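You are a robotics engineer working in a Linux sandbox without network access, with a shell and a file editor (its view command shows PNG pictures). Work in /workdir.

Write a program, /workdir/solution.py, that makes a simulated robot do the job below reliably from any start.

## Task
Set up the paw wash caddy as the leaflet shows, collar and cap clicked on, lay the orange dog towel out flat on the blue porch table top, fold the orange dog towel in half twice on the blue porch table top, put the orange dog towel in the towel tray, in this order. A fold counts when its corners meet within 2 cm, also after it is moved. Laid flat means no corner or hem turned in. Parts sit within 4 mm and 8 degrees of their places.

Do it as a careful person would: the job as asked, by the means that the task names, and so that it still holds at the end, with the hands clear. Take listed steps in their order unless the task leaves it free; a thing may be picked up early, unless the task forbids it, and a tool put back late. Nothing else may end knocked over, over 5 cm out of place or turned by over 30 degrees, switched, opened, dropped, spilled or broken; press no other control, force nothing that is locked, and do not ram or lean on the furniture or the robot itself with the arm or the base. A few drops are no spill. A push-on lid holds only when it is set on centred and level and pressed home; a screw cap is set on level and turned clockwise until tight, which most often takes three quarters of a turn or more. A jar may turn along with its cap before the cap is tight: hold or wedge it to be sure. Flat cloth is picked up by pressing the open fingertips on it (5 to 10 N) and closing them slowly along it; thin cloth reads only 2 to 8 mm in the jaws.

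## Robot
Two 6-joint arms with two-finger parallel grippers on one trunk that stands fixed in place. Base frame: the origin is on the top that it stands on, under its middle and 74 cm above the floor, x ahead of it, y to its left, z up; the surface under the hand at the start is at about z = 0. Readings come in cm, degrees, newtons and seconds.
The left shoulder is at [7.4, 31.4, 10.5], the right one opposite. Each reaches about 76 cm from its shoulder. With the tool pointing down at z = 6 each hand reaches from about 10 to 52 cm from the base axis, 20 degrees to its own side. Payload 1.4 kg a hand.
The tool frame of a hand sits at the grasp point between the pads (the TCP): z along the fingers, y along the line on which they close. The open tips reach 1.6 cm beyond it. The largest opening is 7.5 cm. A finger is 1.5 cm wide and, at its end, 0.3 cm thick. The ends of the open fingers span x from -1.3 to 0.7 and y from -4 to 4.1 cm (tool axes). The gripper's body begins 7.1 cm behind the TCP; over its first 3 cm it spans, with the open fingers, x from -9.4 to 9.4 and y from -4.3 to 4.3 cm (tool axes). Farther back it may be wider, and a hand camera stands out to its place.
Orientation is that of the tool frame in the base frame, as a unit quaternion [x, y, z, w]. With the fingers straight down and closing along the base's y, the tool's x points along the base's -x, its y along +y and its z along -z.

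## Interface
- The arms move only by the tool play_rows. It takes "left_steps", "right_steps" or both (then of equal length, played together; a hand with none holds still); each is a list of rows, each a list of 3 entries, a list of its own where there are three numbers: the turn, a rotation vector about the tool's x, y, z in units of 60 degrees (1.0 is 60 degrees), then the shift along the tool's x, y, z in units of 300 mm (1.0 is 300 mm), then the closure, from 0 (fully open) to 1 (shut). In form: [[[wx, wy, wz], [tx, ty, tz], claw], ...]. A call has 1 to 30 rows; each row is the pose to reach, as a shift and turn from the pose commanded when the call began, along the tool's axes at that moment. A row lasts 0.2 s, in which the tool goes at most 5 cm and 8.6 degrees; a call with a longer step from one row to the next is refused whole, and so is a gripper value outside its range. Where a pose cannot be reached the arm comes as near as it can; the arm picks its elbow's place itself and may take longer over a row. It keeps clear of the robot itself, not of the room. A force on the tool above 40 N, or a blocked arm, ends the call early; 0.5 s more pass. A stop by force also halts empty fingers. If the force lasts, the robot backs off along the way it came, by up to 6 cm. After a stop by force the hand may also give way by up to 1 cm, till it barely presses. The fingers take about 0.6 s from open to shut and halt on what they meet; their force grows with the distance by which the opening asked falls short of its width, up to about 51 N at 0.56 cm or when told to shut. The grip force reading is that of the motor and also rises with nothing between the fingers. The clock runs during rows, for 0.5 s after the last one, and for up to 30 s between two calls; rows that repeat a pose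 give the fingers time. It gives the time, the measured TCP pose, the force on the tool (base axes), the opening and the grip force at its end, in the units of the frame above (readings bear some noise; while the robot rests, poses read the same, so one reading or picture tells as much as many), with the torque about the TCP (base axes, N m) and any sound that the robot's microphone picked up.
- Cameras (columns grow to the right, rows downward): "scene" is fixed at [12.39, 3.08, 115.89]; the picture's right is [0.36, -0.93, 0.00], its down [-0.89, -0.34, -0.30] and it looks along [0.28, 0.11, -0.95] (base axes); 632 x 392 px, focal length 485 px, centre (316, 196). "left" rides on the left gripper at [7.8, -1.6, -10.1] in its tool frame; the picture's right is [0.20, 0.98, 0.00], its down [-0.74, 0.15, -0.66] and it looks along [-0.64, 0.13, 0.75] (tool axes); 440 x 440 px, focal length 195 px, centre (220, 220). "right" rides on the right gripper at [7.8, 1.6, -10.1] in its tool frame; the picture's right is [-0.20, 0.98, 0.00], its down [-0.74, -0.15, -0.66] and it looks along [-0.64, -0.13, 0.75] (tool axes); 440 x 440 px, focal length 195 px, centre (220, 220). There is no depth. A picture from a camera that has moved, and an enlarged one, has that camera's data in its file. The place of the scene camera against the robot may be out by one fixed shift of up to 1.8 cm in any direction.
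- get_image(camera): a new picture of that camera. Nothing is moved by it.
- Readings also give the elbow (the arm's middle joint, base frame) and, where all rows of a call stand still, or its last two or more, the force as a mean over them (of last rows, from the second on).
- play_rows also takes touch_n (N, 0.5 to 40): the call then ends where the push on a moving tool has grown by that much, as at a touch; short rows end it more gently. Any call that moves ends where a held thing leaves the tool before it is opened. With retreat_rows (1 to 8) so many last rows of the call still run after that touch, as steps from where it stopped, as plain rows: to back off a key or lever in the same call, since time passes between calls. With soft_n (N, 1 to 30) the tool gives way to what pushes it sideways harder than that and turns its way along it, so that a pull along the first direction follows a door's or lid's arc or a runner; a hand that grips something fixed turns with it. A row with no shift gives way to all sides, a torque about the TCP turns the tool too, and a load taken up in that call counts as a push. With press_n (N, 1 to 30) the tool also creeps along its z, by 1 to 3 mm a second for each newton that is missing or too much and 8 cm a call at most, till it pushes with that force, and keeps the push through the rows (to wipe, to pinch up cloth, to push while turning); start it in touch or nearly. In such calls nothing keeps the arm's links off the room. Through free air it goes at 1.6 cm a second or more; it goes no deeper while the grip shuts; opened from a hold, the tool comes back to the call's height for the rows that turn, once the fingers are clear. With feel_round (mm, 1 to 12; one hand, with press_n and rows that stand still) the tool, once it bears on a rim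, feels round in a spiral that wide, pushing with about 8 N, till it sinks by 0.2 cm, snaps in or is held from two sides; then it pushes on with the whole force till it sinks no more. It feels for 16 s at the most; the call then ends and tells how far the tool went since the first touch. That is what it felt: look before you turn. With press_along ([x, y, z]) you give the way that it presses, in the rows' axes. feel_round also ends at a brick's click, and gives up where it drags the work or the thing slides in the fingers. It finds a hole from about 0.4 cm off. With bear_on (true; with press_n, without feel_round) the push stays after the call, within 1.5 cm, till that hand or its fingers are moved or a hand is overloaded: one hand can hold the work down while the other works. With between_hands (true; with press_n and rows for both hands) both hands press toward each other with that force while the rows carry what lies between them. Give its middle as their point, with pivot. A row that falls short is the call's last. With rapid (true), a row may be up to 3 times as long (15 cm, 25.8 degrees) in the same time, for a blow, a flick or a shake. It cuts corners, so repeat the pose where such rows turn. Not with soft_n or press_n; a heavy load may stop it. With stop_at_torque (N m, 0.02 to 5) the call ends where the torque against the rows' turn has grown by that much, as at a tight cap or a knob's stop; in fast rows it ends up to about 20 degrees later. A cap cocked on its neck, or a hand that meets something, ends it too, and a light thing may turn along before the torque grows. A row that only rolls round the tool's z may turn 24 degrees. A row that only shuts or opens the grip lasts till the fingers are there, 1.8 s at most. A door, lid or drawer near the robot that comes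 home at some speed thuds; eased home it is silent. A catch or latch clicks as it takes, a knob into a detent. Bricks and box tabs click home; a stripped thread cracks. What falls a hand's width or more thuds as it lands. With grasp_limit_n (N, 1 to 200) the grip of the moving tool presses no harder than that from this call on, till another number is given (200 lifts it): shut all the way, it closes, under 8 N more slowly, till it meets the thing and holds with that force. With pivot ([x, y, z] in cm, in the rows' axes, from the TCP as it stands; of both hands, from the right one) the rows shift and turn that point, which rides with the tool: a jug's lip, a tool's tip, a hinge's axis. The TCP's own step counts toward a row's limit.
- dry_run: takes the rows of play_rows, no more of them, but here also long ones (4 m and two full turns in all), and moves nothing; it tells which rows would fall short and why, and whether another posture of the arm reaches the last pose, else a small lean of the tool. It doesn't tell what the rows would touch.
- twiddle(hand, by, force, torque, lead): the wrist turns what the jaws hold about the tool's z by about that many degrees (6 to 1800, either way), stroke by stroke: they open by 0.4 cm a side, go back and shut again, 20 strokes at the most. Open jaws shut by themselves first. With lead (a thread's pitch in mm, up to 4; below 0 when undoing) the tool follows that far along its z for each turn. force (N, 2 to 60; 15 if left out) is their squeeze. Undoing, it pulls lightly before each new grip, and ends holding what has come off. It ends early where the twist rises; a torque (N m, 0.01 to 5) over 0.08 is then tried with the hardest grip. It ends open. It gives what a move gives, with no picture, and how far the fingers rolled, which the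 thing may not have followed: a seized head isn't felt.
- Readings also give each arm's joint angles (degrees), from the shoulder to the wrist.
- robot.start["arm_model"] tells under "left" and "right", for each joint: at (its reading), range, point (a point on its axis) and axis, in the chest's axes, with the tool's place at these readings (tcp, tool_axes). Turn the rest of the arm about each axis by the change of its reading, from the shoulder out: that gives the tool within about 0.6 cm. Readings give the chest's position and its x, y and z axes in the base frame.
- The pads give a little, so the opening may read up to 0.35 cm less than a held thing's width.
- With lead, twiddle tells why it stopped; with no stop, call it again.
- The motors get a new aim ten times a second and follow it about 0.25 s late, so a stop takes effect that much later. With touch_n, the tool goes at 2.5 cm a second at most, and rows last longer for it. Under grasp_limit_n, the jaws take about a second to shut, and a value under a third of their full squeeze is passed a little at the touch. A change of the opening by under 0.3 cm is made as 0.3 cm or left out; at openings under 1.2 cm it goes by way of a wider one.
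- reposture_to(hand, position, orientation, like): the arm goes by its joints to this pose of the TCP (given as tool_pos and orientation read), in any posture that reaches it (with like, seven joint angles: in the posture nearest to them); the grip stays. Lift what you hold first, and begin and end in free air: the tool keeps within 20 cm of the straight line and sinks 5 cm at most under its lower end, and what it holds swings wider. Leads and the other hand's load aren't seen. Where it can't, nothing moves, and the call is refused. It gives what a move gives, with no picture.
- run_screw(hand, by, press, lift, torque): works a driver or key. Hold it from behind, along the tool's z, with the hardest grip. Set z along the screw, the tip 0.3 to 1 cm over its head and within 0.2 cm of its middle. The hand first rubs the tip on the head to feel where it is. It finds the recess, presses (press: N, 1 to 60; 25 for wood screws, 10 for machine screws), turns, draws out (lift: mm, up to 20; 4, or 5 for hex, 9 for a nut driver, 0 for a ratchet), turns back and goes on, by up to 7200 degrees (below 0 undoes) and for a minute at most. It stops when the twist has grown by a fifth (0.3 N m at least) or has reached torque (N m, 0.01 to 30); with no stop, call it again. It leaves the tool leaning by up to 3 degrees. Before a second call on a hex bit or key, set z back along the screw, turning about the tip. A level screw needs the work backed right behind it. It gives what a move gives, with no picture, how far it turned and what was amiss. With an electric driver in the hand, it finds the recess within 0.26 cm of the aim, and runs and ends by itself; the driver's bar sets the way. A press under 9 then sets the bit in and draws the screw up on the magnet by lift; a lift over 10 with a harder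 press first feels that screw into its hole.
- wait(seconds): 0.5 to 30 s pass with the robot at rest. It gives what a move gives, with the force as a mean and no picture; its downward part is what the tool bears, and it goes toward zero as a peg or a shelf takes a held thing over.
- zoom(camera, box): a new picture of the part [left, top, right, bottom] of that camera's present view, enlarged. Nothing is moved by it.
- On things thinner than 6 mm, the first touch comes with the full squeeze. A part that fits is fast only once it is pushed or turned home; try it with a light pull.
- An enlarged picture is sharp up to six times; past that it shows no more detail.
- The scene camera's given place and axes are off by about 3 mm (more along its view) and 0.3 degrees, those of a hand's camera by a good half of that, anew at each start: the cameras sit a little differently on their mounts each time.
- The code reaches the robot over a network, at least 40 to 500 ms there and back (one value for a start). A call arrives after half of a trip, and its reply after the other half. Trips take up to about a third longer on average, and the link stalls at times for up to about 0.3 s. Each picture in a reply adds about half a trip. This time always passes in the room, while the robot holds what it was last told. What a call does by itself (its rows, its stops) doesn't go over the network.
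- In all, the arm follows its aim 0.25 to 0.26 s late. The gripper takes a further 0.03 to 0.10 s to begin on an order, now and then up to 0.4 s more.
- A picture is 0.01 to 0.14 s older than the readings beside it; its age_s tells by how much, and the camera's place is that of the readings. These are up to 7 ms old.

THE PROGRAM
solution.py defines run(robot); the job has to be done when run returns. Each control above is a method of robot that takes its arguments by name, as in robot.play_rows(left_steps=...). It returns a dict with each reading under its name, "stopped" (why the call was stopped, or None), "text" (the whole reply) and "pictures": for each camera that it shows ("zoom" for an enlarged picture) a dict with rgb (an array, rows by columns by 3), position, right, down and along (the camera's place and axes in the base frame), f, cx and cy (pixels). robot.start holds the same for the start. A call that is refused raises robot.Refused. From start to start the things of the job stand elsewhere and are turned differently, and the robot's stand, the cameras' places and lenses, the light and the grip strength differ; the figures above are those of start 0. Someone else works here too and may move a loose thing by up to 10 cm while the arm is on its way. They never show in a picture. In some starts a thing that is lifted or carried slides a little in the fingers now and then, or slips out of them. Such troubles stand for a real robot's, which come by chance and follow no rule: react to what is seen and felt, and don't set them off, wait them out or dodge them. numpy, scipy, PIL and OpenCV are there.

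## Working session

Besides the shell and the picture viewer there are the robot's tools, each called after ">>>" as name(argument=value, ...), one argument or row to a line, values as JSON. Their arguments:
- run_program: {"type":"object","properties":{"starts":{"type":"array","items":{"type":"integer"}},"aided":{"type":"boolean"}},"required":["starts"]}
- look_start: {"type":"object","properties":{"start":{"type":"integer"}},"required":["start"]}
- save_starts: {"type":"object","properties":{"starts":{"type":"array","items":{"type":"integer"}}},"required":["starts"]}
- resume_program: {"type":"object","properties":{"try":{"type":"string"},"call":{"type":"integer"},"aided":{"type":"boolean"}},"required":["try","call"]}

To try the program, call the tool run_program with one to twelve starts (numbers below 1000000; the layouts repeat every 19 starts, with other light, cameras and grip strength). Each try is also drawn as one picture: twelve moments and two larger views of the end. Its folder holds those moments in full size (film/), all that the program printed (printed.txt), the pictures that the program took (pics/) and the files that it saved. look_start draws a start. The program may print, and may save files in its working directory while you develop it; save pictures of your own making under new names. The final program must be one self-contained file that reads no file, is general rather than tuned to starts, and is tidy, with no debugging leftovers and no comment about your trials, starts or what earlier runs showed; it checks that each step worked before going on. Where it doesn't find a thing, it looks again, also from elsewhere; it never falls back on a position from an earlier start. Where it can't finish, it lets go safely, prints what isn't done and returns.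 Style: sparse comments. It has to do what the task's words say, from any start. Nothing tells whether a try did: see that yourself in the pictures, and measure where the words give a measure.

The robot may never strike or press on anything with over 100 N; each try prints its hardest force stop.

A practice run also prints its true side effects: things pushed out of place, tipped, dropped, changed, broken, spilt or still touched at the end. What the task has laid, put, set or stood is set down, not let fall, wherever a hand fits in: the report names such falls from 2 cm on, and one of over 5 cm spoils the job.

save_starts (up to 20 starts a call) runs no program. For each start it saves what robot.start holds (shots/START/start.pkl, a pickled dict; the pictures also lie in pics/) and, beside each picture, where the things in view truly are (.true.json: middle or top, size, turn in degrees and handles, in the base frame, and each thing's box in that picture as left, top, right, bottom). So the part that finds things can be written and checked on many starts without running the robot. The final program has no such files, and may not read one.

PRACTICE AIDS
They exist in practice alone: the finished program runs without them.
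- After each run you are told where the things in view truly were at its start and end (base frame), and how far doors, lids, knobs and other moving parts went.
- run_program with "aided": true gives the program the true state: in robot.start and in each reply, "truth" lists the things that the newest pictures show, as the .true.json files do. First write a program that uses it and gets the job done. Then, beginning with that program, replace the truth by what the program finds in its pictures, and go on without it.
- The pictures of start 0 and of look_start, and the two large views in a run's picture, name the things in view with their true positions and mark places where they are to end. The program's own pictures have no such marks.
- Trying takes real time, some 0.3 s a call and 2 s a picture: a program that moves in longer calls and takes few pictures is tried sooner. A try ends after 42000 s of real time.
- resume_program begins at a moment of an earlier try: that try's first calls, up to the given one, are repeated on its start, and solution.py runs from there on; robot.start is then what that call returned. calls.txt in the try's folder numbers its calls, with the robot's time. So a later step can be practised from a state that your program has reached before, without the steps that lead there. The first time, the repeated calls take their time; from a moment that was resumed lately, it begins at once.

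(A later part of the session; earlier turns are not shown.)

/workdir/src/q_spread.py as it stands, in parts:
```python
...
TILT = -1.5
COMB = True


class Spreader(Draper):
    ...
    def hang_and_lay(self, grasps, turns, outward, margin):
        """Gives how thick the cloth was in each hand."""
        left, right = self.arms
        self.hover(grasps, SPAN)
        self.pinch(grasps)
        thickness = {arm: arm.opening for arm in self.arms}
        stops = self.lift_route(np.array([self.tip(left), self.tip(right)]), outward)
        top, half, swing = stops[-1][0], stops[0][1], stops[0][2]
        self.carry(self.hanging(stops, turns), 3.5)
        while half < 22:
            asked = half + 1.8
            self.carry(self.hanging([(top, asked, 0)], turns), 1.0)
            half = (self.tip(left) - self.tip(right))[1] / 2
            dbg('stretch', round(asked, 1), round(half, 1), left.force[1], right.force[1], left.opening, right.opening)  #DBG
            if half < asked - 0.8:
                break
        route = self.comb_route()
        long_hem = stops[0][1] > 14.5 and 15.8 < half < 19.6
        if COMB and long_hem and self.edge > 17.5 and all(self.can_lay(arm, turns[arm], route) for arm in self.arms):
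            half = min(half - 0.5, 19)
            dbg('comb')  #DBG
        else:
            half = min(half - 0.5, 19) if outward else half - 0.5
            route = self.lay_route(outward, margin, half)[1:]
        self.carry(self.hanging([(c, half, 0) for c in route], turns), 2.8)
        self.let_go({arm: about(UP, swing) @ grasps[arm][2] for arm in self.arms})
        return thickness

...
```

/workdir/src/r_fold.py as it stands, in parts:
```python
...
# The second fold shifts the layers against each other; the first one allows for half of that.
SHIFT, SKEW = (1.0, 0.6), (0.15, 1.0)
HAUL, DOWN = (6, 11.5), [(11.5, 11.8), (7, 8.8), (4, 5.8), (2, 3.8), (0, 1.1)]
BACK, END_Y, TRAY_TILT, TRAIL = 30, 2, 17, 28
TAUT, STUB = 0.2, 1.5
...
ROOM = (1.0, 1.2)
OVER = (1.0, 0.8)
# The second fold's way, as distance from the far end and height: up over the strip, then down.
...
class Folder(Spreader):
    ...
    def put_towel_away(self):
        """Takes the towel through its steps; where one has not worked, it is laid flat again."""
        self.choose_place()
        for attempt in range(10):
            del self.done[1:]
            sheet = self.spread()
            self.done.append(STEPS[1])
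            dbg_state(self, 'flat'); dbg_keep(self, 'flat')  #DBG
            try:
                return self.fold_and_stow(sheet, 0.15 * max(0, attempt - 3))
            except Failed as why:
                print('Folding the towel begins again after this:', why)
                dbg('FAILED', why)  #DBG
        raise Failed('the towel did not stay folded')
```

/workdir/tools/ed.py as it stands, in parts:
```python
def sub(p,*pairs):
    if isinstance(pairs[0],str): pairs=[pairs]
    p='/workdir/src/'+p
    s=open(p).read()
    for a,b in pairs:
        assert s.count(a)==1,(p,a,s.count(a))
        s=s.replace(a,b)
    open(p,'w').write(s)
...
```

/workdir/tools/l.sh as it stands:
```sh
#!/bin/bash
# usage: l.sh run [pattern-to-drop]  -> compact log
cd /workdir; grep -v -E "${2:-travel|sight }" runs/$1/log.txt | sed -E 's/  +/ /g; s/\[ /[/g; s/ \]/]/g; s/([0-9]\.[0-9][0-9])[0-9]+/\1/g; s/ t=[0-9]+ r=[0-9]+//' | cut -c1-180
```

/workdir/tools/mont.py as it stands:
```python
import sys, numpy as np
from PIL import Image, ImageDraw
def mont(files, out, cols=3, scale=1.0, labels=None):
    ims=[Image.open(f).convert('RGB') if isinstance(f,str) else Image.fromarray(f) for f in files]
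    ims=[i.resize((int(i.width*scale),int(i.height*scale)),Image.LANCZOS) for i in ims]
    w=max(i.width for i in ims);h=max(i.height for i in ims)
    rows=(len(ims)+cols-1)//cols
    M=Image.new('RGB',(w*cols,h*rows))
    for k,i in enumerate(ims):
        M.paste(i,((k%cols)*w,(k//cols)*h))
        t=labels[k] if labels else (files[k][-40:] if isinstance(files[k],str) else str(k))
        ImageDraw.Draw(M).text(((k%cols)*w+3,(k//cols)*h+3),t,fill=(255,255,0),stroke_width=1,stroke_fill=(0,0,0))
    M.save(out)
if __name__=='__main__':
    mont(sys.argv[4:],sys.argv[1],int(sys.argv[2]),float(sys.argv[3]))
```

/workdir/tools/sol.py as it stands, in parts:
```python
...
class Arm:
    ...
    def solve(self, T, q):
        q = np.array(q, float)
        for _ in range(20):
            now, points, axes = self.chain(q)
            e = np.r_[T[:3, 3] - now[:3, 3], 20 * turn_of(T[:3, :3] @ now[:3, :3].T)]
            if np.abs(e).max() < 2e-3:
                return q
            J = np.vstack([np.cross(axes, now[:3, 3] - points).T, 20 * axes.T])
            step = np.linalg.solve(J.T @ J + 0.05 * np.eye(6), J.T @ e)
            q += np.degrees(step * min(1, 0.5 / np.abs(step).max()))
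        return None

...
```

```bash
cd /workdir && cat > /tmp/e1.py <<'EOF'
import sys; sys.path.insert(0,'tools')
from ed import *
sub('q_spread.py',("COMB = True\n",""),("if COMB and long_hem and","if outward and long_hem and"))
sub('r_fold.py',("SHIFT, SKEW = (1.0, 0.6), (0.15, 1.0)","SHIFT, SKEW = (0.95, 0.6), (0.4, 1.0)"),("30, 2, 17, 28","30, 2, 14, 28"),("OVER = (1.0, 0.8)","OVER = (0.45, 0.45)"),("range(10):\n            del","range(20):\n            del"))
EOF
python3 /tmp/e1.py; ls runs | tail -14; grep -v "travel\|sight \|scan\|   reply" runs/143_start146/log.txt | sed -n '/plan cap/,$p' | cut -c1-220 | head -120
```

```text
141_start134
142_start134
143_start142
143_start143
143_start144
143_start145
143_start146
143_start147
143_start148
143_start149
143_start150
143_start151
143_start152
143_start153
[236 t=310 r=509] plan cap [ 2.6  20.   42.76]
[238 t=316 r=514] see cap [-0.41 -0.51  0.  ] 1.0 0.84
[244 t=321 r=522] see cap [0.24 0.22 0.04] 0.98 0.68
[244 t=321 r=522] at grasp [ 0.04  0.04 -0.43] 0.2960351596072481
[246 t=323 r=525] see cap [-0.01 -0.03  0.02] 0.98 0.67
[246 t=323 r=525] at grasp [-0.08  0.01  0.08] 0.2690664355860151
[247 t=325 r=529] grip 2.51 2.5135642904730178 30.0
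[248 t=325 r=530] gripped [ 0.06 -0.06  0.02] [-0.05 -0.  ] 0.98 -1.1 [-0.12  0.14  0.02]
[250 t=327 r=533] held cap [-0.01  0.01 -0.  ] [ 0.21 -0.01] [0.14 0.13 0.02] true [2.3  4.11 2.55]
[251 t=328 r=535] FAILED cap the left hand was stopped on its way: stopped in row 1 (left hand): the held thing left the tool; the commanded pose is now the measured one
[257 t=336 r=543] moved? caddy None 0.83
[270 t=354 r=565] plan cap [ 2.6  20.   38.95]
[272 t=359 r=570] see cap [-0.11 -0.68  0.04] 1.0 0.44
[275 t=363 r=574] see cap [-0.08  0.19  0.03] 0.76 0.52
[275 t=363 r=574] at grasp [ 0.23 -0.24  0.15] 0.6659555791270255
[277 t=366 r=577] see cap [ 0.01 -0.02  0.03] 0.8 0.52
[277 t=366 r=577] at grasp [-0.06  0.02 -0.03] 0.5796520298506492
[278 t=368 r=579] grip 2.46 2.5135642904730178 30.0
[279 t=368 r=580] gripped [ 0.03 -0.05  0.01] [-0.14  0.04] 0.76 -0.9 [-0.09  0.12  0.06]
[281 t=370 r=583] held cap [ 0.01  0.   -0.  ] [-0.38  0.02] [0.93 0.83 0.38] true [0.18 0.33 0.18]
[283 t=374 r=591] held cap [ 0.3   0.03 -0.36] [ 1.6  -0.06] [0.74 0.81 0.42] true [ 0.45 -0.02 -0.09]
[284 t=374 r=592] seat [ 0.21 -0.06  0.13] 0.77
[286 t=377 r=597] held cap [-0.01  0.02  0.01] [ 0.82 -0.02] [0.85 0.87 0.53] true [ 0.48 -0.01 -0.06]
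[287 t=377 r=598] seat [ 0.13 -0.12  0.16] 0.83
[287 t=377 r=598] hover [-0.39  0.01  1.17] [-15.12   1.75]
[288 t=379 r=600] in [-0.48  0.07 -0.06] [-15.57   1.61] [ 0.26  0.2   0.71 -1.17  0.7   0.74]
[289 t=380 r=603] in [ 0.19  0.06 -0.1 ] [-16.58   1.89] [ 0.3   1.67  0.17 -0.55  0.21  0.36]
[290 t=384 r=613] in [ 0.83 -0.07 -0.2 ] [-2.72  0.52] [ 0.19  2.37 -0.29  1.64 -0.38 -0.38]
[291 t=384 r=614] held cap [-0.09  0.    0.03] [-0.38  0.01] [0.87 0.97 0.33] true [ 0.4  -0.04 -0.27]
[291 t=384 r=614] entered? [ 0.74 -0.07 -0.17] [-3.09  0.57]
[294 t=389 r=626] held cap [0.02 0.01 0.  ] [-0.18  0.02] [0.86 0.87 0.56] true [ 0.51 -0.02 -0.06]
[295 t=389 r=627] seat [ 0.12 -0.13  0.1 ] 0.57
[295 t=389 r=627] hover [-0.43  0.    0.93] [-15.68   1.98]
[296 t=391 r=630] in [-0.56  0.13  0.14] [-15.79   1.56] [ 0.41  0.79  1.04 -1.4   0.77  0.39]
[297 t=393 r=633] in [ 0.51 -0.01  0.13] [-17.31   1.87] [ 0.27  1.57 -0.88 -0.07 -0.6  -0.65]
[298 t=396 r=642] in [ 0.9   0.06 -0.1 ] [-2.7   0.23] [-0.02  2.03 -0.02  1.29 -0.57 -0.44]
[299 t=396 r=643] held cap [-0.01  0.   -0.01] [0.16 0.03] [1.   0.93 0.41] true [ 0.46  0.06 -0.26]
[299 t=396 r=644] entered? [ 0.89  0.06 -0.1 ] [-2.54  0.24]
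[302 t=402 r=656] held cap [0.02 0.   0.01] [-0.19  0.03] [0.98 0.92 0.33] true [ 0.5   0.01 -0.03]
[303 t=402 r=657] seat [ 0.2  -0.19  0.07] 0.53
[303 t=402 r=657] hover [-0.63  0.07  1.3 ] [-16.49   1.44]
[304 t=404 r=660] in [-0.77 -0.02 -0.17] [-15.51   2.02] [ 0.17  0.98  0.54 -0.96 -0.37 -0.42]
[305 t=406 r=663] in [ 0.5  -0.1   0.05] [-16.83   1.97] [ 0.2   1.82 -0.8  -0.49  0.71 -0.41]
[306 t=409 r=673] in [ 0.74  0.03 -0.12] [-2.01  0.41] [-0.06  2.25  0.16  0.54  0.1   0.25]
[307 t=409 r=674] held cap [-0.01  0.   -0.01] [0.27 0.03] [0.93 0.93 0.27] true [ 0.41  0.2  -0.31]
[307 t=409 r=674] entered? [ 0.73  0.03 -0.13] [-1.73  0.4 ]
[310 t=414 r=686] held cap [ 0.01 -0.    0.01] [0.12 0.02] [0.95 0.92 0.52] true [0.45 0.   0.08]
[311 t=414 r=687] seat [ 0.43 -0.16  0.05] 0.67
[311 t=414 r=687] hover [-1.    0.11  1.01] [-15.58   2.17]
[313 t=418 r=692] held cap [ 0.01 -0.01  0.  ] [0.3  0.04] [0.93 0.92 0.47] true [ 0.43 -0.05 -0.05]
[314 t=418 r=693] seat [ 0.04 -0.21  0.13] 0.73
[314 t=418 r=693] hover [-0.35  0.2   1.01] [-15.57   1.51]
[316 t=421 r=700] held cap [-0. -0.  0.] [0.54 0.03] [0.93 0.92 0.48] true [ 0.53 -0.08 -0.1 ]
[317 t=421 r=701] seat [ 0.08 -0.24  0.12] 0.67
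[317 t=421 r=701] hover [-0.66 -0.05  1.17] [-15.44   1.79]
[318 t=423 r=703] in [-0.83  0.09 -0.25] [-15.7    1.48] [ 0.32  0.84  0.59 -0.86  0.68 -0.32]
[319 t=425 r=708] in [ 0.6  -0.04 -0.  ] [-16.99   1.81] [ 0.15  1.92 -1.07 -0.42 -0.48  0.62]
[320 t=429 r=718] in [ 0.84  0.07 -0.15] [-2.36  0.25] [-0.07  2.48 -0.29  0.99 -0.68  0.48]
[321 t=429 r=719] held cap [-0.03  0.01 -0.  ] [ 0.95 -0.01] [0.93 0.93 0.29] true [ 0.56  0.15 -0.28]
[321 t=429 r=719] entered? [ 0.81  0.08 -0.15] [-1.42  0.14]
[322 t=431 r=724] FAILED cap the cap does not go in
[326 t=436 r=735] moved? caddy None 0.78
[326 t=436 r=738] set down [26. 56.  0.] [0. 0. 1.] 15.8
[328 t=442 r=747] held cap [ 0.17 -0.01 -0.13] [-1.07  0.02] [0.88 0.95 0.43] true [ 0.19  0.43 -0.34]
[330 t=444 r=752] held cap [ 0.01 -0.   -0.  ] [-0.39  0.01] [0.93 0.95 0.4 ] true [ 0.35  0.41 -0.29]
[332 t=446 r=756] held cap [ 0.01 -0.   -0.  ] [-0.14  0.  ] [0.93 0.95 0.46] true [ 0.29  0.5  -0.26]
[332 t=446 r=756] down [[ 0.    0.    1.  ]
 [25.86 55.94 -0.21]]
[334 t=449 r=761] plan cap [ 2.6  20.   52.54]
[336 t=451 r=763] see cap [ 0.01 -0.11  0.05] 1.0 0.46
[339 t=455 r=768] see cap [-0.18 -0.16  0.02] 0.74 0.55
[339 t=455 r=768] at grasp [-0.12 -0.05  0.18] 0.2568650442506709
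[340 t=457 r=770] grip 2.46 2.5135642904730178 30.3
[341 t=457 r=771] gripped [ 0.09 -0.01  0.  ] [-0.13  0.02] 0.77 -1.5 [0.11 0.22 0.03]
[343 t=459 r=776] held cap [ 0.01  0.01 -0.  ] [-0.44  0.02] [0.84 0.83 0.36] true [0.28 0.38 0.18]
[345 t=463 r=785] held cap [ 0.02  0.   -0.  ] [-0.8   0.01] [0.81 0.85 0.24] true [ 0.33 -0.04  0.1 ]
[346 t=463 r=786] seat [ 0.26 -0.24  0.03] 0.68
[348 t=466 r=792] held cap [ 0.3   0.03 -0.36] [ 2.34 -0.06] [0.74 0.85 0.48] true [ 0.73 -0.04 -0.18]
[349 t=466 r=793] seat [ 0.33 -0.25  0.09] 0.56
[349 t=466 r=793] hover [-0.05  0.05  0.91] [-13.81   1.22]
[351 t=469 r=799] held cap [-0.01  0.01  0.  ] [ 0.56 -0.02] [0.88 0.88 0.44] true [ 0.79 -0.   -0.16]
[352 t=469 r=801] seat [ 0.27 -0.23  0.11] 0.64
[352 t=469 r=801] hover [-0.29 -0.06  1.02] [-15.38   1.86]
[353 t=471 r=803] in [-0.46  0.03 -0.03] [-15.53   1.53] [ 0.22 -0.25  0.95 -1.34  0.48  0.36]
[354 t=473 r=805] in [ 0.38  0.06 -0.08] [-16.97   1.88] [ 0.14  1.58  0.52 -0.06 -0.55 -0.51]
[355 t=476 r=814] in [ 0.79  0.02 -0.19] [-2.66  0.2 ] [-0.    2.37 -0.18  1.47 -0.69 -0.4 ]
[356 t=476 r=815] held cap [-0.11  0.02  0.05] [-0.06 -0.  ] [0.86 0.97 0.33] true [ 0.6   0.05 -0.29]
[356 t=476 r=815] entered? [ 0.68  0.03 -0.15] [-2.71  0.21]
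[359 t=481 r=825] held cap [ 0.02 -0.    0.  ] [-0.14  0.04] [0.93 0.88 0.43] true [ 0.56 -0.02 -0.11]
[360 t=481 r=826] seat [ 0.13 -0.28  0.14] 0.81
[360 t=481 r=826] hover [-0.39  0.07  0.94] [-15.72   1.5 ]
[361 t=483 r=828] in [-0.55  0.07 -0.05] [-15.77   1.68] [ 0.13  0.94  0.75 -1.2  -0.81 -0.58]
[362 t=485 r=831] in [ 0.59 -0.04 -0.04] [-16.77   1.93] [ 0.11  1.17 -0.28 -0.75 -0.65 -0.46]
[363 t=488 r=840] in [ 0.81  0.08 -0.21] [-2.41  0.24] [-0.15  2.17 -0.03  1.03 -0.77 -0.35]
[364 t=488 r=841] held cap [-0.02  0.01 -0.01] [0.56 0.02] [0.97 0.97 0.35] true [ 0.59  0.14 -0.32]
[364 t=488 r=841] entered? [ 0.79  0.09 -0.21] [-1.85  0.2 ]
[367 t=494 r=851] held cap [-0.03 -0.01  0.  ] [1.33 0.05] [0.95 0.9  0.48] true [ 0.62  0.01 -0.15]
[368 t=494 r=852] seat [ 0.26 -0.26  0.08] 0.71
[368 t=494 r=852] hover [-0.66 -0.18  1.16] [-14.91   2.16]
[370 t=497 r=858] held cap [-0.01 -0.01  0.  ] [0.68 0.05] [0.93 0.9  0.47] true [ 0.62 -0.01 -0.08]
[371 t=497 r=859] seat [ 0.38 -0.27  0.05] 0.65
[371 t=497 r=859] hover [-0.72  0.11  1.06] [-14.8    1.45]
[373 t=501 r=864] held cap [-0.01 -0.    0.  ] [0.59 0.03] [0.88 0.9  0.4 ] true [ 0.63 -0.   -0.04]
[374 t=501 r=866] seat [ 0.28 -0.29  0.08] 0.71
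[374 t=501 r=866] hover [-0.48 -0.03  1.07] [-15.36   1.59]
[375 t=503 r=868] in [-0.72  0.02 -0.16] [-15.78   1.79] [ 0.07 -0.94  0.79 -1.1  -0.35  0.06]
[376 t=504 r=871] in [ 0.7  -0.02  0.08] [-17.27   1.91] [ 0.09  1.45 -0.65 -0.38 -0.03 -0.06]
[377 t=508 r=879] in [ 0.88  0.02 -0.08] [-2.71  0.29] [-0.17  2.35 -0.21  1.21 -0.72 -0.28]
[378 t=508 r=880] held cap [-0.02  0.01 -0.  ] [0.42 0.01] [0.97 0.94 0.25] true [ 0.6   0.08 -0.25]
[378 t=508 r=880] entered? [ 0.86  0.03 -0.08] [-2.29  0.25]
[381 t=513 r=891] held cap [ 0.01 -0.    0.  ] [-0.02  0.03] [0.93 0.9  0.58] true [ 0.62 -0.03 -0.09]
[382 t=513 r=892] seat [ 0.24 -0.24  0.11] 0.66
[382 t=513 r=892] hover [-0.72  0.09  0.99] [-16.05   2.09]
[383 t=515 r=895] in [-0.83  0.1  -0.15] [-15.68   1.6 ] [ 0.34  0.97  0.52 -0.95  0.83  0.67]
[384 t=517 r=899] in [ 0.56  0.09 -0.04] [-16.53   1.8 ] [ 0.37  1.74 -0.77 -0.9  -0.12  0.28]
[385 t=521 r=908] in [ 0.86  0.02 -0.17] [-2.5   0.13] [ 0.01  2.64 -0.63  1.33 -0.69 -0.38]
[386 t=521 r=910] held cap [-0.01  0.01 -0.  ] [ 0.28 -0.  ] [0.97 0.9  0.24] true [ 0.82 -0.11 -0.31]
[386 t=521 r=910] entered? [ 0.84  0.03 -0.17] [-2.22  0.1 ]
[387 t=523 r=914] FAILED cap the cap does not go in
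[391 t=529 r=926] moved? caddy None 0.83
```

```bash
cd /workdir && cat tools/s.sh; ls runs/143_start146 | sed -n 1,400p | grep -E "d02(4|5|6|7|8|9)" | tr '\n' ' '; grep -E "SEATED|scan " runs/143_start146/log.txt | cut -c1-200 | head -30; tail -5 runs/143_start146/printed.txt
```

```text
#!/bin/bash
# usage: s.sh cols scale regex [run] -> compact log + montage of matching pictures
cd /workdir; R=${4:-$(ls runs | tail -1)}; echo $R; tools/l.sh $R; rm -f v/a.png; python3 tools/mont.py v/a.png $1 $2 $(ls runs/$R/d*.jpg | grep -E "$3")
d0244_see_cap.jpg d0246_see_cap.jpg d0248_gripped_cap.jpg d0250_held_cap.jpg d0252_failed.jpg d0272_see_cap.jpg d0275_see_cap.jpg d0277_see_cap.jpg d0279_gripped_cap.jpg d0281_held_cap.jpg d0283_held_cap.jpg d0284_base.jpg d0286_held_cap.jpg d0287_base.jpg d0291_held_cap.jpg d0294_held_cap.jpg d0295_base.jpg d0299_held_cap.jpg [45 t=64 r=78] scan washer [34.31 18.54  0.  ] 0.95
[45 t=64 r=79] scan liner [31.93 31.62  0.  ] 0.87
[45 t=64 r=79] scan collar [30.71 44.95  0.  ] 0.9
[45 t=64 r=81] scan soap [33.69 10.03  0.  ] 0.78
[45 t=64 r=81] scan brush [38.28 36.77  0.  ] 0.82
[45 t=64 r=82] scan balm [24.42 20.77  0.  ] 0.8
[45 t=64 r=82] scan cap [31.58 53.67  0.  ] 0.9
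[78 t=111 r=162] SEATED washer [-0.09 -0.03  0.08] [-1.35 -0.75] 0.66  [0.26 0.13 0.  ]
[105 t=151 r=226] SEATED liner [ 0.   -0.03  0.19] [-0.34  0.13] 0.63  [-0.1  -0.1  -0.15]
[142 t=195 r=305] SEATED collar [0.16 0.   0.49] [-0.21  0.07] 0.99 snap [-0.3  0.  -0.2]
[174 t=237 r=378] SEATED soap [-0.1  -0.06  0.42] [ 0.1  -0.02] 0.81  [-0.04  0.    0.  ]
[206 t=274 r=443] SEATED brush [ 0.12 -0.15  0.38] [-1.15 -0.58] 0.99  [-0.08  0.15  0.  ]
[236 t=310 r=507] SEATED balm [ 0.09 -0.18  0.56] [-0.24  0.08] 0.96  [-0.1   0.12 -0.05]
[270 t=354 r=564] scan cap [28.27 48.02  0.  ] 0.56
[270 t=354 r=564] scan lying cap [26.82 45.22  1.3 ] 69.0 0.67
Fitting the cap goes on after this: the place for the cap is not where it was
Fitting the cap goes on after this: the place for the cap is not where it was
Fitting the cap goes on after this: the place for the cap is not where it was
Fitting the cap goes on after this: the cap does not go in
stopped
```

```bash
cd /workdir && R=runs/143_start146; python3 tools/mont.py v/a.png 4 0.8 $R/d0248_gripped_cap.jpg $R/d0250_held_cap.jpg $R/d0252_failed.jpg $R/d0272_see_cap.jpg $R/d0279_gripped_cap.jpg $R/d0283_held_cap.jpg $R/d0284_base.jpg $R/d0286_held_cap.jpg $R/d0287_base.jpg $R/d0291_held_cap.jpg $R/d0299_held_cap.jpg $R/d0307_held_cap.jpg
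```

```text
(no output)
```

View /workdir/v/a.png

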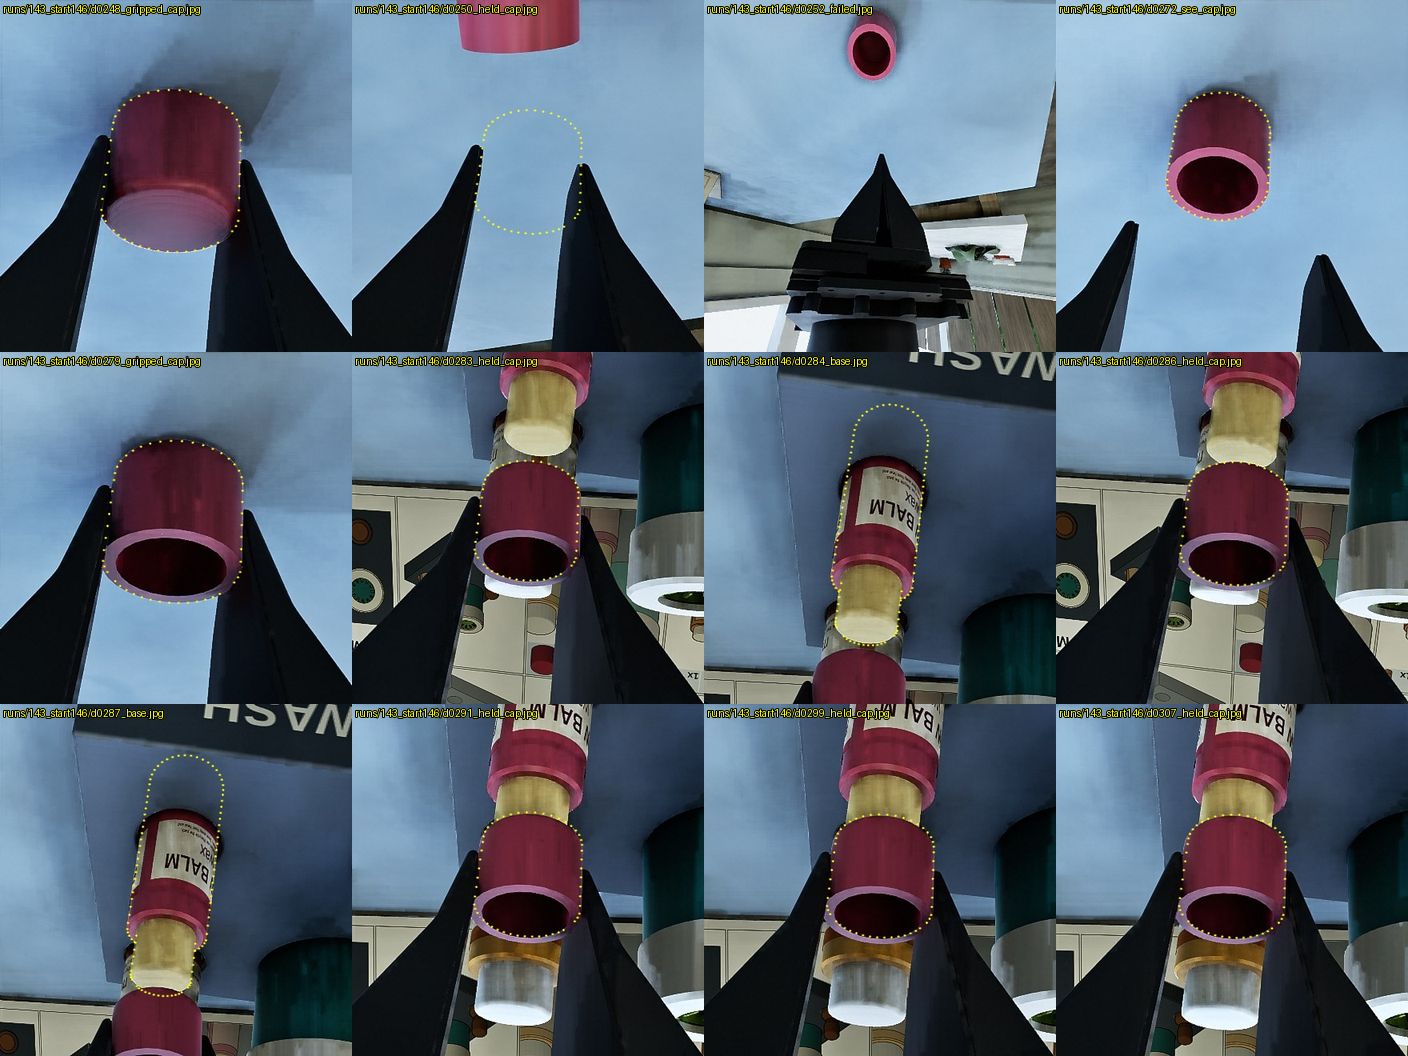

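```bash
cd /workdir && n=0; for d in runs/*; do if [ -f $d/log.txt ] && grep -q "scan washer" $d/log.txt && ! grep -q resumed $d/log.txt; then n=$((n+1)); f=$(grep -E "FAILED (washer|liner|collar|soap|brush|balm|cap)" $d/log.txt | sed 's/.*FAILED //' | cut -c1-60 | head -4 | tr '\n' '|'); s=$(grep -c SEATED $d/log.txt); r=${d#runs/}; if [ ${r%%_*} -ge 60 ] 2>/dev/null; then echo "$r seated=$s $f"; fi; fi; done | tail -100
```

```text
062_start100 seated=7 cap the cap does not go in|
062_start101 seated=7 
062_start102 seated=7 
062_start103 seated=7 cap the cap does not go in|
062_start104 seated=2 collar the left hand was stopped on its way: stopped in row |collar a part was moved|collar a part was moved|collar a part was moved|
062_start105 seated=7 balm a part was moved|
062_start106 seated=3 washer a part was moved|soap the left hand was stopped on its way: stopped in row 8 |soap the soap lies out of reach|soap the soap lies out of reach|
062_start107 seated=7 cap the cap does not go in|cap the cap does not go in|cap the cap does not go in|
062_start108 seated=7 liner the left hand was stopped on its way: stopped in row 1|liner the liner lies out of reach|
062_start109 seated=7 cap the cap does not go in|
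062_start110 seated=7 liner the liner does not go all the way in|cap the cap does not go in|
062_start111 seated=6 cap the cap does not go in|cap the cap does not go in|cap the cap does not go in|cap the cap does not go in|
134_start112 seated=7 cap a part was moved|
134_start113 seated=7 
134_start114 seated=7 
134_start116 seated=0 washer the left hand was stopped on its way: stopped in row |
134_start117 seated=7 
134_start118 seated=7 
134_start119 seated=7 
134_start120 seated=7 washer a part was moved|
134_start121 seated=7 
134_start122 seated=7 
134_start123 seated=7 
136_start115 seated=7 
136_start124 seated=1 liner the left hand cannot reach [56. 34. 19.]|liner a place is out of reach of the left hand|liner a place is out of reach of the left hand|liner a place is out of reach of the left hand|
136_start125 seated=7 cap a part was moved|
136_start126 seated=7 
136_start127 seated=7 
136_start128 seated=7 
136_start129 seated=1 liner the left hand cannot reach [54. 33. 20.]|liner a place is out of reach of the left hand|liner a place is out of reach of the left hand|liner a place is out of reach of the left hand|
136_start130 seated=7 cap a part was moved|cap the place for the cap is not where it was|cap the place for the cap is not where it was|cap the cap does not go in|
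136_start131 seated=7 
136_start200 seated=7 
136_start211 seated=7 
136_start213 seated=7 
137_start124 seated=7 liner the left hand cannot reach [55. 34. 19.]|
137_start129 seated=7 
137_start132 seated=7 
137_start133 seated=7 
137_start134 seated=7 
137_start135 seated=7 
137_start136 seated=7 
137_start137 seated=7 
137_start138 seated=7 
137_start139 seated=7 
137_start140 seated=7 
137_start141 seated=7 
143_start142 seated=7 
143_start143 seated=7 
143_start144 seated=7 
143_start145 seated=7 
143_start146 seated=6 cap the left hand was stopped on its way: stopped in row 1 (|cap the cap does not go in|cap the cap does not go in|cap the place for the cap is not where it was|
143_start147 seated=7 
143_start148 seated=7 liner the left hand cannot reach [55. 33. 19.]|
143_start149 seated=7 balm the left hand cannot reach [48. 24. 11.]|
143_start150 seated=7 soap the soap does not go in|soap the soap does not go in|
143_start151 seated=7 
143_start152 seated=7 brush the left hand cannot reach [47. 32. 12.]|
143_start153 seated=7 
```

```bash
cd /workdir && cat src/e_parts.py src/f_find.py
```

```text
class Part:
    """A turned part. profile: (radius, height, colour up to the next point), from the foot's rim to the axis."""

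    def __init__(self, name, profile, grip, rims=()):
        self.name, self.grip, self.rims = name, grip, rims
        self.r, self.z = (np.array([p[k] for p in profile], float) for k in (0, 1))
        self.colours = [p[2] for p in profile[:-1]]
        self.radius, self.height = self.r.max(), self.z.max()
        self.normal = unit(np.stack([np.diff(self.z), -np.diff(self.r)], 1))
        self.width = 2 * self.radius_at(grip)
        self.skin = self.spread()

    def radius_at(self, z):
        return np.interp(z, self.z + 1e-4 * np.arange(len(self.z)), self.r, left=0, right=0)

    def balls(self, T):
        """Balls that roughly fill the part at pose T."""
        size = min(self.radius, self.height / 2)
        levels = np.linspace(0.6 * size, self.height - 0.6 * size, int(self.height / size) + 1)
        c, r = [(0, 0, z) for z in levels], [min(size, self.radius_at(z)) for z in levels]
        if self.radius > size:
            c, r = c + list(ring(self.radius - size + 0.2, size, 10)[0]), r + [size] * 10
        return apply(T, c), np.array(r) + 0.15

    def covers(self, T, eye, X, slack=0.0):
        """Which of the points X the part hides from the eye."""
        back = inv(T)
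        X, eye = apply(back, X), apply(back, eye)
        way = unit(eye - X)
        nearest = ((self.height / 2 * UP - X) * way).sum(1)
        t = nearest[:, None] + np.linspace(-1, 1, 50) * (self.height / 2 + self.radius)
        Y = X[:, None] + way[:, None] * t[..., None]
        solid = (Y[..., 2] > -slack) & (Y[..., 2] < self.height + slack)
        reach = self.radius_at(np.clip(Y[..., 2], 0.01, self.height - 0.05)) + slack
        return (solid & (np.hypot(Y[..., 0], Y[..., 1]) < reach) & (t > 0.05)).any(1)

    def outline(self, eye):
        """Points of its edges as seen from `eye` (own axes), with their tangents and outward ways."""
        far, side = np.hypot(eye[0], eye[1]) + 1e-6, np.arctan2(eye[1], eye[0])
        P, tangent, outward = [], [], []
        normals = np.vstack([[0, -1], self.normal])
        for k, (r, z) in enumerate(zip(self.r[:-1], self.z[:-1])):
            a, b = normals[k], normals[k + 1]
            p, n = ring(r, z, int(20 + 16 * r))
            face = [((n * m[0] + m[1] * UP) * (eye - p)).sum(1) > 0 for m in (a, b)]
            if a[0] * b[1] - a[1] * b[0] > 1e-3:
                on = face[0] != face[1]
                mid = unit(a + b)
                P, tangent, outward = P + [p[on]], tangent + [np.cross(UP, n[on])], outward + [n[on] * mid[0] + mid[1] * UP]
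            length = np.hypot(self.r[k + 1] - r, self.z[k + 1] - z)
            cos = (r - b[1] * (eye[2] - z) / b[0]) / far if b[0] > 0.05 else 2
            if abs(cos) < 1 and length > 0.4:
                t = (np.arange(int(length / 0.25)) + 0.5)[:, None] / int(length / 0.25)
                for angle in side + np.arccos(cos) * vec(1, -1):
                    n = toward(np.degrees(angle))
                    lo, hi = n * r + z * UP, n * self.r[k + 1] + self.z[k + 1] * UP
                    P, tangent = P + [lo + t * (hi - lo)], tangent + [np.tile(unit(hi - lo), (len(t), 1))]
                    outward = outward + [np.tile(n * b[0] + b[1] * UP, (len(t), 1))]
        P, tangent, outward = np.vstack(P), np.vstack(tangent), np.vstack(outward)
        seen = ~self.covers(np.eye(4), eye, P + 0.06 * outward)
        P, tangent, outward = P[seen], tangent[seen], outward[seen]
        for r, z in self.rims:
            p, n = ring(r, z, int(20 + 16 * r))
            on = ((eye - p) * n).sum(1) > (0 if r < self.radius_at(z - 0.02) - 0.05 else 0.3 * far)
            on &= eye[2] > z + 1 or r > self.radius_at(z - 0.02) - 0.05
            P, tangent, outward = np.vstack([P, p[on]]), np.vstack([tangent, np.cross(UP, n[on])]), np.vstack([outward, n[on]])
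        return P, tangent, outward

    def spread(self):
        """Points spread over its surface, with normals, areas and colours."""
        out = []
        for k, colour in enumerate(self.colours):
            length = np.hypot(self.r[k + 1] - self.r[k], self.z[k + 1] - self.z[k])
            rows = int(length / 1.3) + 1
            for t in (np.arange(rows) + 0.5) / rows if colour else ():
                r, z = (v[k] + t * (v[k + 1] - v[k]) for v in (self.r, self.z))
                for p, n in zip(*ring(r, z, 10)):
                    out.append((p, n * self.normal[k, 0] + self.normal[k, 1] * UP, r * length / rows, colour))
        return [np.array(column) for column in zip(*out)]


PARTS = {part.name: part for part in (
    Part('washer', [(2.8, 0, 'teal'), (2.8, 6.8, None), (2.63, 6.85, 'teal'), (2.63, 8.2, 'teal'),
                    (2.33, 8.2, None), (0, 8.2, None)], 5.6, [(2.33, 8.2)]),
    Part('liner', [(2.2, 0, 'lime'), (2.2, 8.9, 'lime'), (1.8, 8.9, None), (0, 8.9, None)], 8.3),
    Part('collar', [(3.0, 0, 'white'), (3.0, 2.5, 'white'), (2.8, 2.7, 'white'), (1.7, 2.7, None),
                    (0, 2.7, None)], 2.05, [(1.7, 2.7)]),
    Part('soap', [(1.9, 0, 'amber'), (1.9, 2.7, 'label'), (1.9, 6.7, 'amber'), (1.9, 8.05, 'amber'),
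                  (1.75, 8.2, 'amber'), (1.4, 8.2, 'white'), (1.4, 9.85, 'white'), (1.27, 10, 'white'),
                  (0, 10, None)], 6.6),
    Part('brush', [(1.6, 0, 'bristle'), (1.6, 1.8, 'wood'), (1.6, 3.1, 'wood'), (0.85, 4.0, 'wood'),
                   (1.2, 5.2, 'wood'), (1.2, 6.6, 'wood'), (0.9, 7, 'wood'), (0, 7, None)], 5.8),
    Part('balm', [(1.3, 0, 'pink'), (1.3, 2.5, 'label'), (1.3, 4.8, 'pink'), (1.3, 5.7, 'pink'), (1.18, 5.8, None),
                  (0.97, 5.8, 'wax'), (0.97, 7.3, 'wax'), (0.8, 7.5, 'wax'), (0, 7.5, None)], 4.9),
    Part('cap', [(1.3, 0, 'pink'), (1.3, 1.95, 'pink'), (1.17, 2.1, 'pink'), (0, 2.1, None)], 2.0))}


def tones(rgb, blur=0.8):
    """Two logarithmic colour ratios and the brightness."""
    L = np.log(blurred(rgb, blur) + 12)
    return np.dstack([L[..., 0] - L[..., 1], L[..., 2] - L[..., 1], L.mean(2)])


def fit_part(view, part, T, spread, mask, slack=0.6, squash=0.0):
    """Fits a part's edges from its rough pose T. spread: how far it may shift along its own axes (cm), tilt
    about its grip point (degrees) and be squashed along its y (percent). mask tests for hidden points.
    Gives the pose, the share of edge that matched and the squash."""
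    x, prior = np.zeros(6), np.diag(1 / np.maximum(spread, 1e-3) ** 2)
    img, centre = tones(view.rgb, 1.0) * np.float32([1, 1, 0.3]), upright(part.grip * UP)

    def moved(x):
        return T @ centre @ twist(x * DEG6 * [1, 1, 1, 1, 1, 0]) @ inv(centre)

    def shaped(x):
        return moved(x) @ np.diag([1, 1 - (squash + x[5]) / 100, 1, 1])

    def residual(x):
        return ((view.project(apply(shaped(x), P)) - found) * n).sum(1) / max(0.5, 0.2 * pixels)

    for reach in (slack, 0.5 * slack, 0.2, 0.12):
        now = shaped(x)
        P, tangent, outward = part.outline(apply(np.linalg.inv(now), view.eye))
        W = apply(now, P)
        keep = view.inside(view.project(W), 4) & ~mask(view, W)
        if keep.sum() < 12:
            return T, 0.0, squash
        P, W, R = P[keep], W[keep], now[:3, :3]
        u, n = edge_normals(view, W, tangent[keep] @ R.T, outward[keep] @ R.T)
        pixels = reach * view.f / np.linalg.norm(W.mean(0) - view.eye)
        found, power = search_edges(img, u, n, max(2.0, pixels), lambda a, b: np.linalg.norm(a - b, axis=2))
        x, _ = fit_steps(residual, x, np.clip(power / 0.1, 0, 1) / 6, prior)
    return moved(x), ((np.abs(residual(x)) < 2.5) & (power > 0.04)).mean(), squash + x[5]
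# Hue (degrees), its spread, least saturation and the range of brightness, all against the table top.
COLOURS = {'teal': (176, 16, 0.42, -2.4, 0.2), 'lime': (253, 14, 0.5, -2.0, 0.5), 'pink': (18, 14, 0.42, -1.9, 0.3),
           'amber': (300, 13, 0.42, -1.4, 0.4), 'wood': (312, 12, 0.38, -2.4, -0.3), 'wax': (293, 18, 0.18, -0.7, 0.7),
           'towel': (331, 10, 0.6, -2.8, 0.2)}
TABLE_TINT = vec(-0.17, 0.14)


def tints(rgb, blur=0.7):
    L = np.log(blurred(rgb, blur) + 4)
    return np.dstack([L[..., 0] - L[..., 1], L[..., 2] - L[..., 1], L.mean(2)])


def table_tone(view, blockers):
    """The tints of the bare table top in this view."""
    X = np.array([(x, y, 0) for x in range(24, 58) for y in range(-22, 68)], float)
    uv = view.project(X)
    t = sample(tints(view.rgb), uv[view.inside(uv) & ~hidden(view, X, blockers)])
    t = t[(np.abs(t[:, :2] - TABLE_TINT).max(1) < 0.3) & (t[:, 2] > np.median(t[:, 2]) - 0.15)]
    if len(t) < 20:
        raise Failed('the table top is not in view')
    return np.median(t[t[:, 1] - t[:, 0] >= np.percentile(t[:, 1] - t[:, 0], 30)], 0)


def ramp(v, lo, hi):
    return np.clip((v - lo) / (hi - lo), 0, 1)


def colour_maps(rgb, table, names=None):
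    """How well each pixel fits each colour, from 0 to 1."""
    t = tints(rgb) - np.float32(np.r_[table[:2] - TABLE_TINT, table[2]])
    a, b, light = t[..., 0], t[..., 1], t[..., 2]
    hue, strength = np.degrees(np.arctan2(b, a)), np.hypot(a, b)
    maps = {name: np.exp(-(wrap(hue - h) / (1.3 * spread)) ** 4) * ramp(strength, 0.6 * least, least)
            * ramp(light, lo - 0.3, lo) * ramp(light, hi + 0.3, hi)
            for name, (h, spread, least, lo, hi) in COLOURS.items() if names is None or name in names}
    if 'wood' in maps:
        maps['wood'] *= 1 - 0.8 * cv2.dilate(cv2.erode(maps['towel'], np.ones((3, 3))), np.ones((5, 5)))
    pale = ramp(np.hypot(a - 0.03, b + 0.04), 0.24, 0.14) * ramp(b - a, 0.2, 0.08)
    maps['white'] = pale * ramp(light, -1.3, -0.9)
    maps['label'] = ramp(np.hypot(a - 0.1, b + 0.13), 0.35, 0.2) * ramp(light, -1.4, -1.0)
    if 'wax' in maps:
        maps['wax'] = np.maximum(maps['wax'], ramp(light, -0.1, 0.1) * ramp(b, 0.0, -0.05) * ramp(strength, 0.4, 0.3))
    maps['red'] = ramp(a, 0.18, 0.46) * ramp(b, 0.15, 0.0)
    maps['lit'] = ramp(light, -2.0, -1.6)
    maps['bristle'] = ramp(np.hypot(a - 0.05, b + 0.15), 0.35, 0.2) * ramp(light, -0.1, -0.4) * ramp(light, -2.2, -1.8)
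    return {name: m.astype(np.float32) for name, m in maps.items()}


def silhouette(view, part, T, grow=0.0):
    """Convex outline of a part in the picture."""
    P = np.vstack([ring(r + grow, z + grow * np.sign(z - 1), 14)[0] for r, z in zip(part.r[:-1], part.z[:-1])])
    return cv2.convexHull(np.clip(view.project(apply(T, P)), -3000, 3000).astype(np.int32))


class Evidence:
    """The colours of a view, and which of its pixels are free of the robot and of what is known."""

    def __init__(self, view, table, blockers):
        self.view, self.maps = view, colour_maps(view.rgb, table)
        self.free = np.ones(view.rgb.shape[:2], np.float32)
        depth = (blockers[0] - view.eye) @ view.T[:3, 2]
        for uv, far, r in zip(view.project(blockers[0]), depth, blockers[1]):
            if far > r + 0.5 and np.abs(uv).max() < 3000:
                cv2.circle(self.free, (int(uv[0]), int(uv[1])), int(view.f * r / far + 1), 0, -1)
        self.free[[0, -1]], self.free[:, [0, -1]] = 0, 0

    def explain(self, part, T):
        if (T[:3, 3] - self.view.eye) @ self.view.T[:3, 2] > 4:
            cv2.fillConvexPoly(self.free, silhouette(self.view, part, T, 0.25), 0)

    def rate(self, part, R, spots):
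        """For the part, turned by R, at each of these spots: how well it fits, and how much of it shows."""
        view = self.view
        P, N, area, colours = part.skin
        W = spots[:, None] + P @ R.T
        way = unit(view.eye - W)
        uv = view.project(W)
        shown = area * np.clip((way * (N @ R.T)).sum(2) - 0.15, 0, 1) * ((W - view.eye) @ view.T[:3, 2] > 3)
        weight = shown * sample(self.free, uv)
        fits, counts = 0, 0
        for colour in set(colours):
            on = colours == colour
            m = np.maximum(self.maps[colour], 0.8 * self.maps[colours[0]]) if colour == 'label' else self.maps[colour]
            total = weight[:, on].sum(1) + 1e-9
            fits, counts = fits + (sample(m, uv[:, on]) * weight[:, on]).sum(1) / total ** 0.5, counts + total ** 0.5
        # Just outside of it, its colours should end.
        axis, middle = R[:, 2], spots + R[:, 2] * part.height / 2
        sight = unit(view.eye - middle)
        across = unit(np.cross(sight, axis) + 1e-6)
        ahead = np.cross(across, sight)
        flat = np.cross(across, axis)
        halo = [middle + t * part.height * axis + s * (part.radius + 0.7) * across for t in (-0.35, 0, 0.35) for s in (1, -1)]
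        halo += [middle + s * (part.height / 2 * axis + 0.7 * ahead + k * flat * part.radius_at(part.height / 2 * (1 + 0.95 * s)))
                 + d * 0.6 * part.radius * across for s in (1, -1) for d in (-1, 0, 1)
                 for k in [np.sign((sight * axis).sum(1))[:, None] * (1 - 0.2 * abs(d))]]
        uv = view.project(np.stack(halo, 1))
        own = np.max([self.maps[c] for c in set(colours) - {'label', 'bristle'}], 0)
        spill = sample(own * self.free, uv).mean(1)
        return fits / counts - 0.9 * spill, weight.sum(1) / (shown.sum(1) + 1e-9)


def rate_all(evidence, part, R, spots):
    """Scores of the part at these spots over all the views, and how much was seen of it."""
    rated = np.array([e.rate(part, R, spots) for e in evidence])
    seen = rated[:, 1] ** 2
    return (rated[:, 0] * seen).sum(0) / (seen.sum(0) + 0.15), seen.sum(0)


def grid(xs, ys, step, z=0.0):
    X, Y = np.meshgrid(np.arange(xs[0], xs[1] + 1e-6, step), np.arange(ys[0], ys[1] + 1e-6, step))
    return np.stack([X.ravel(), Y.ravel(), np.full(X.size, z)], 1)


def search_standing(evidence, part, spots):
    """Where among these spots the part stands, and the score of that."""
    likely = np.zeros(len(spots), bool)
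    for e in evidence:
        own = np.max([e.maps[c] for c in set(part.skin[3]) - {'label', 'bristle'}], 0)
        likely |= sample(cv2.dilate(own * e.free, np.ones((5, 5))), e.view.project(spots + (part.height - 0.3) * UP + [0.8 * part.r[-2], 0, 0])) > 0.3
    if not likely.any():
        return spots[0], 0.0
    spot = spots[likely][rate_all(evidence, part, np.eye(3), spots[likely])[0].argmax()]
    near = spot + grid((-0.9, 0.9), (-0.9, 0.9), 0.15)
    score = rate_all(evidence, part, np.eye(3), near)[0]
    return near[score > score.max() - 0.04].mean(0), score.max()


def lying(middle, yaw, part):
    """The pose of a part on its side, its top toward the heading yaw."""
    R = turn([0, 0, np.radians(yaw)]) @ turn([0, np.pi / 2, 0])
    return frame(middle * [1, 1, 0] + part.radius * UP - part.height / 2 * R[:, 2], R)


def search_lying(evidence, part, spots, yaws=range(0, 360, 15)):
    """The pose in which the part lies with its middle near one of these spots, and the score of that."""
    votes = 0
    for e in evidence:
        own = cv2.dilate(np.max([e.maps[c] for c in set(part.skin[3])], 0), np.ones((3, 3)))
        uv = e.view.project(spots + part.radius * UP)
        votes = votes + sample(e.free, uv) * (sample(own, uv) - 0.3)
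    spots = spots[np.argsort(-votes)[:150]]
    for step in (0, 1):
        poses = [lying(np.zeros(3), yaw, part) for yaw in yaws]
        score = np.array([rate_all(evidence, part, T[:3, :3], spots + T[:3, 3])[0] for T in poses])
        k, n = np.unravel_index(score.argmax(), score.shape)
        spot, yaw = spots[n], yaws[k]
        spots, yaws = spot + grid((-0.8, 0.8), (-0.8, 0.8), 0.2), yaw + np.arange(-12, 13, 3)
    return lying(spot, yaw, part), score.max()


def carve(evidence, colour, xs, ys, top):
    """Posts (x, y, radius, height) wherever all views show this colour."""
    ground = grid(xs, ys, 1.5)
    height = np.zeros(len(ground))
    for z in np.arange(0.5, top, 1.0):
        seen = vetoes = 0
        for e in evidence:
            uv = e.view.project(ground + z * UP)
            free = (sample(e.free, uv) > 0.9) & ((ground + z * UP - e.view.eye) @ e.view.T[:3, 2] > 3)
            shows = sample(cv2.morphologyEx(e.maps[colour], cv2.MORPH_CLOSE, np.ones((9, 9))), uv) > 0.3
            seen, vetoes = seen + (free & shows), vetoes + (free & ~shows)
        height[(seen > 0) & (vetoes == 0) & ((height > 0) | (z < 3))] = z + 0.5
    return np.c_[ground[:, :2], np.full(len(ground), 0.7), height][height > 0]
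```

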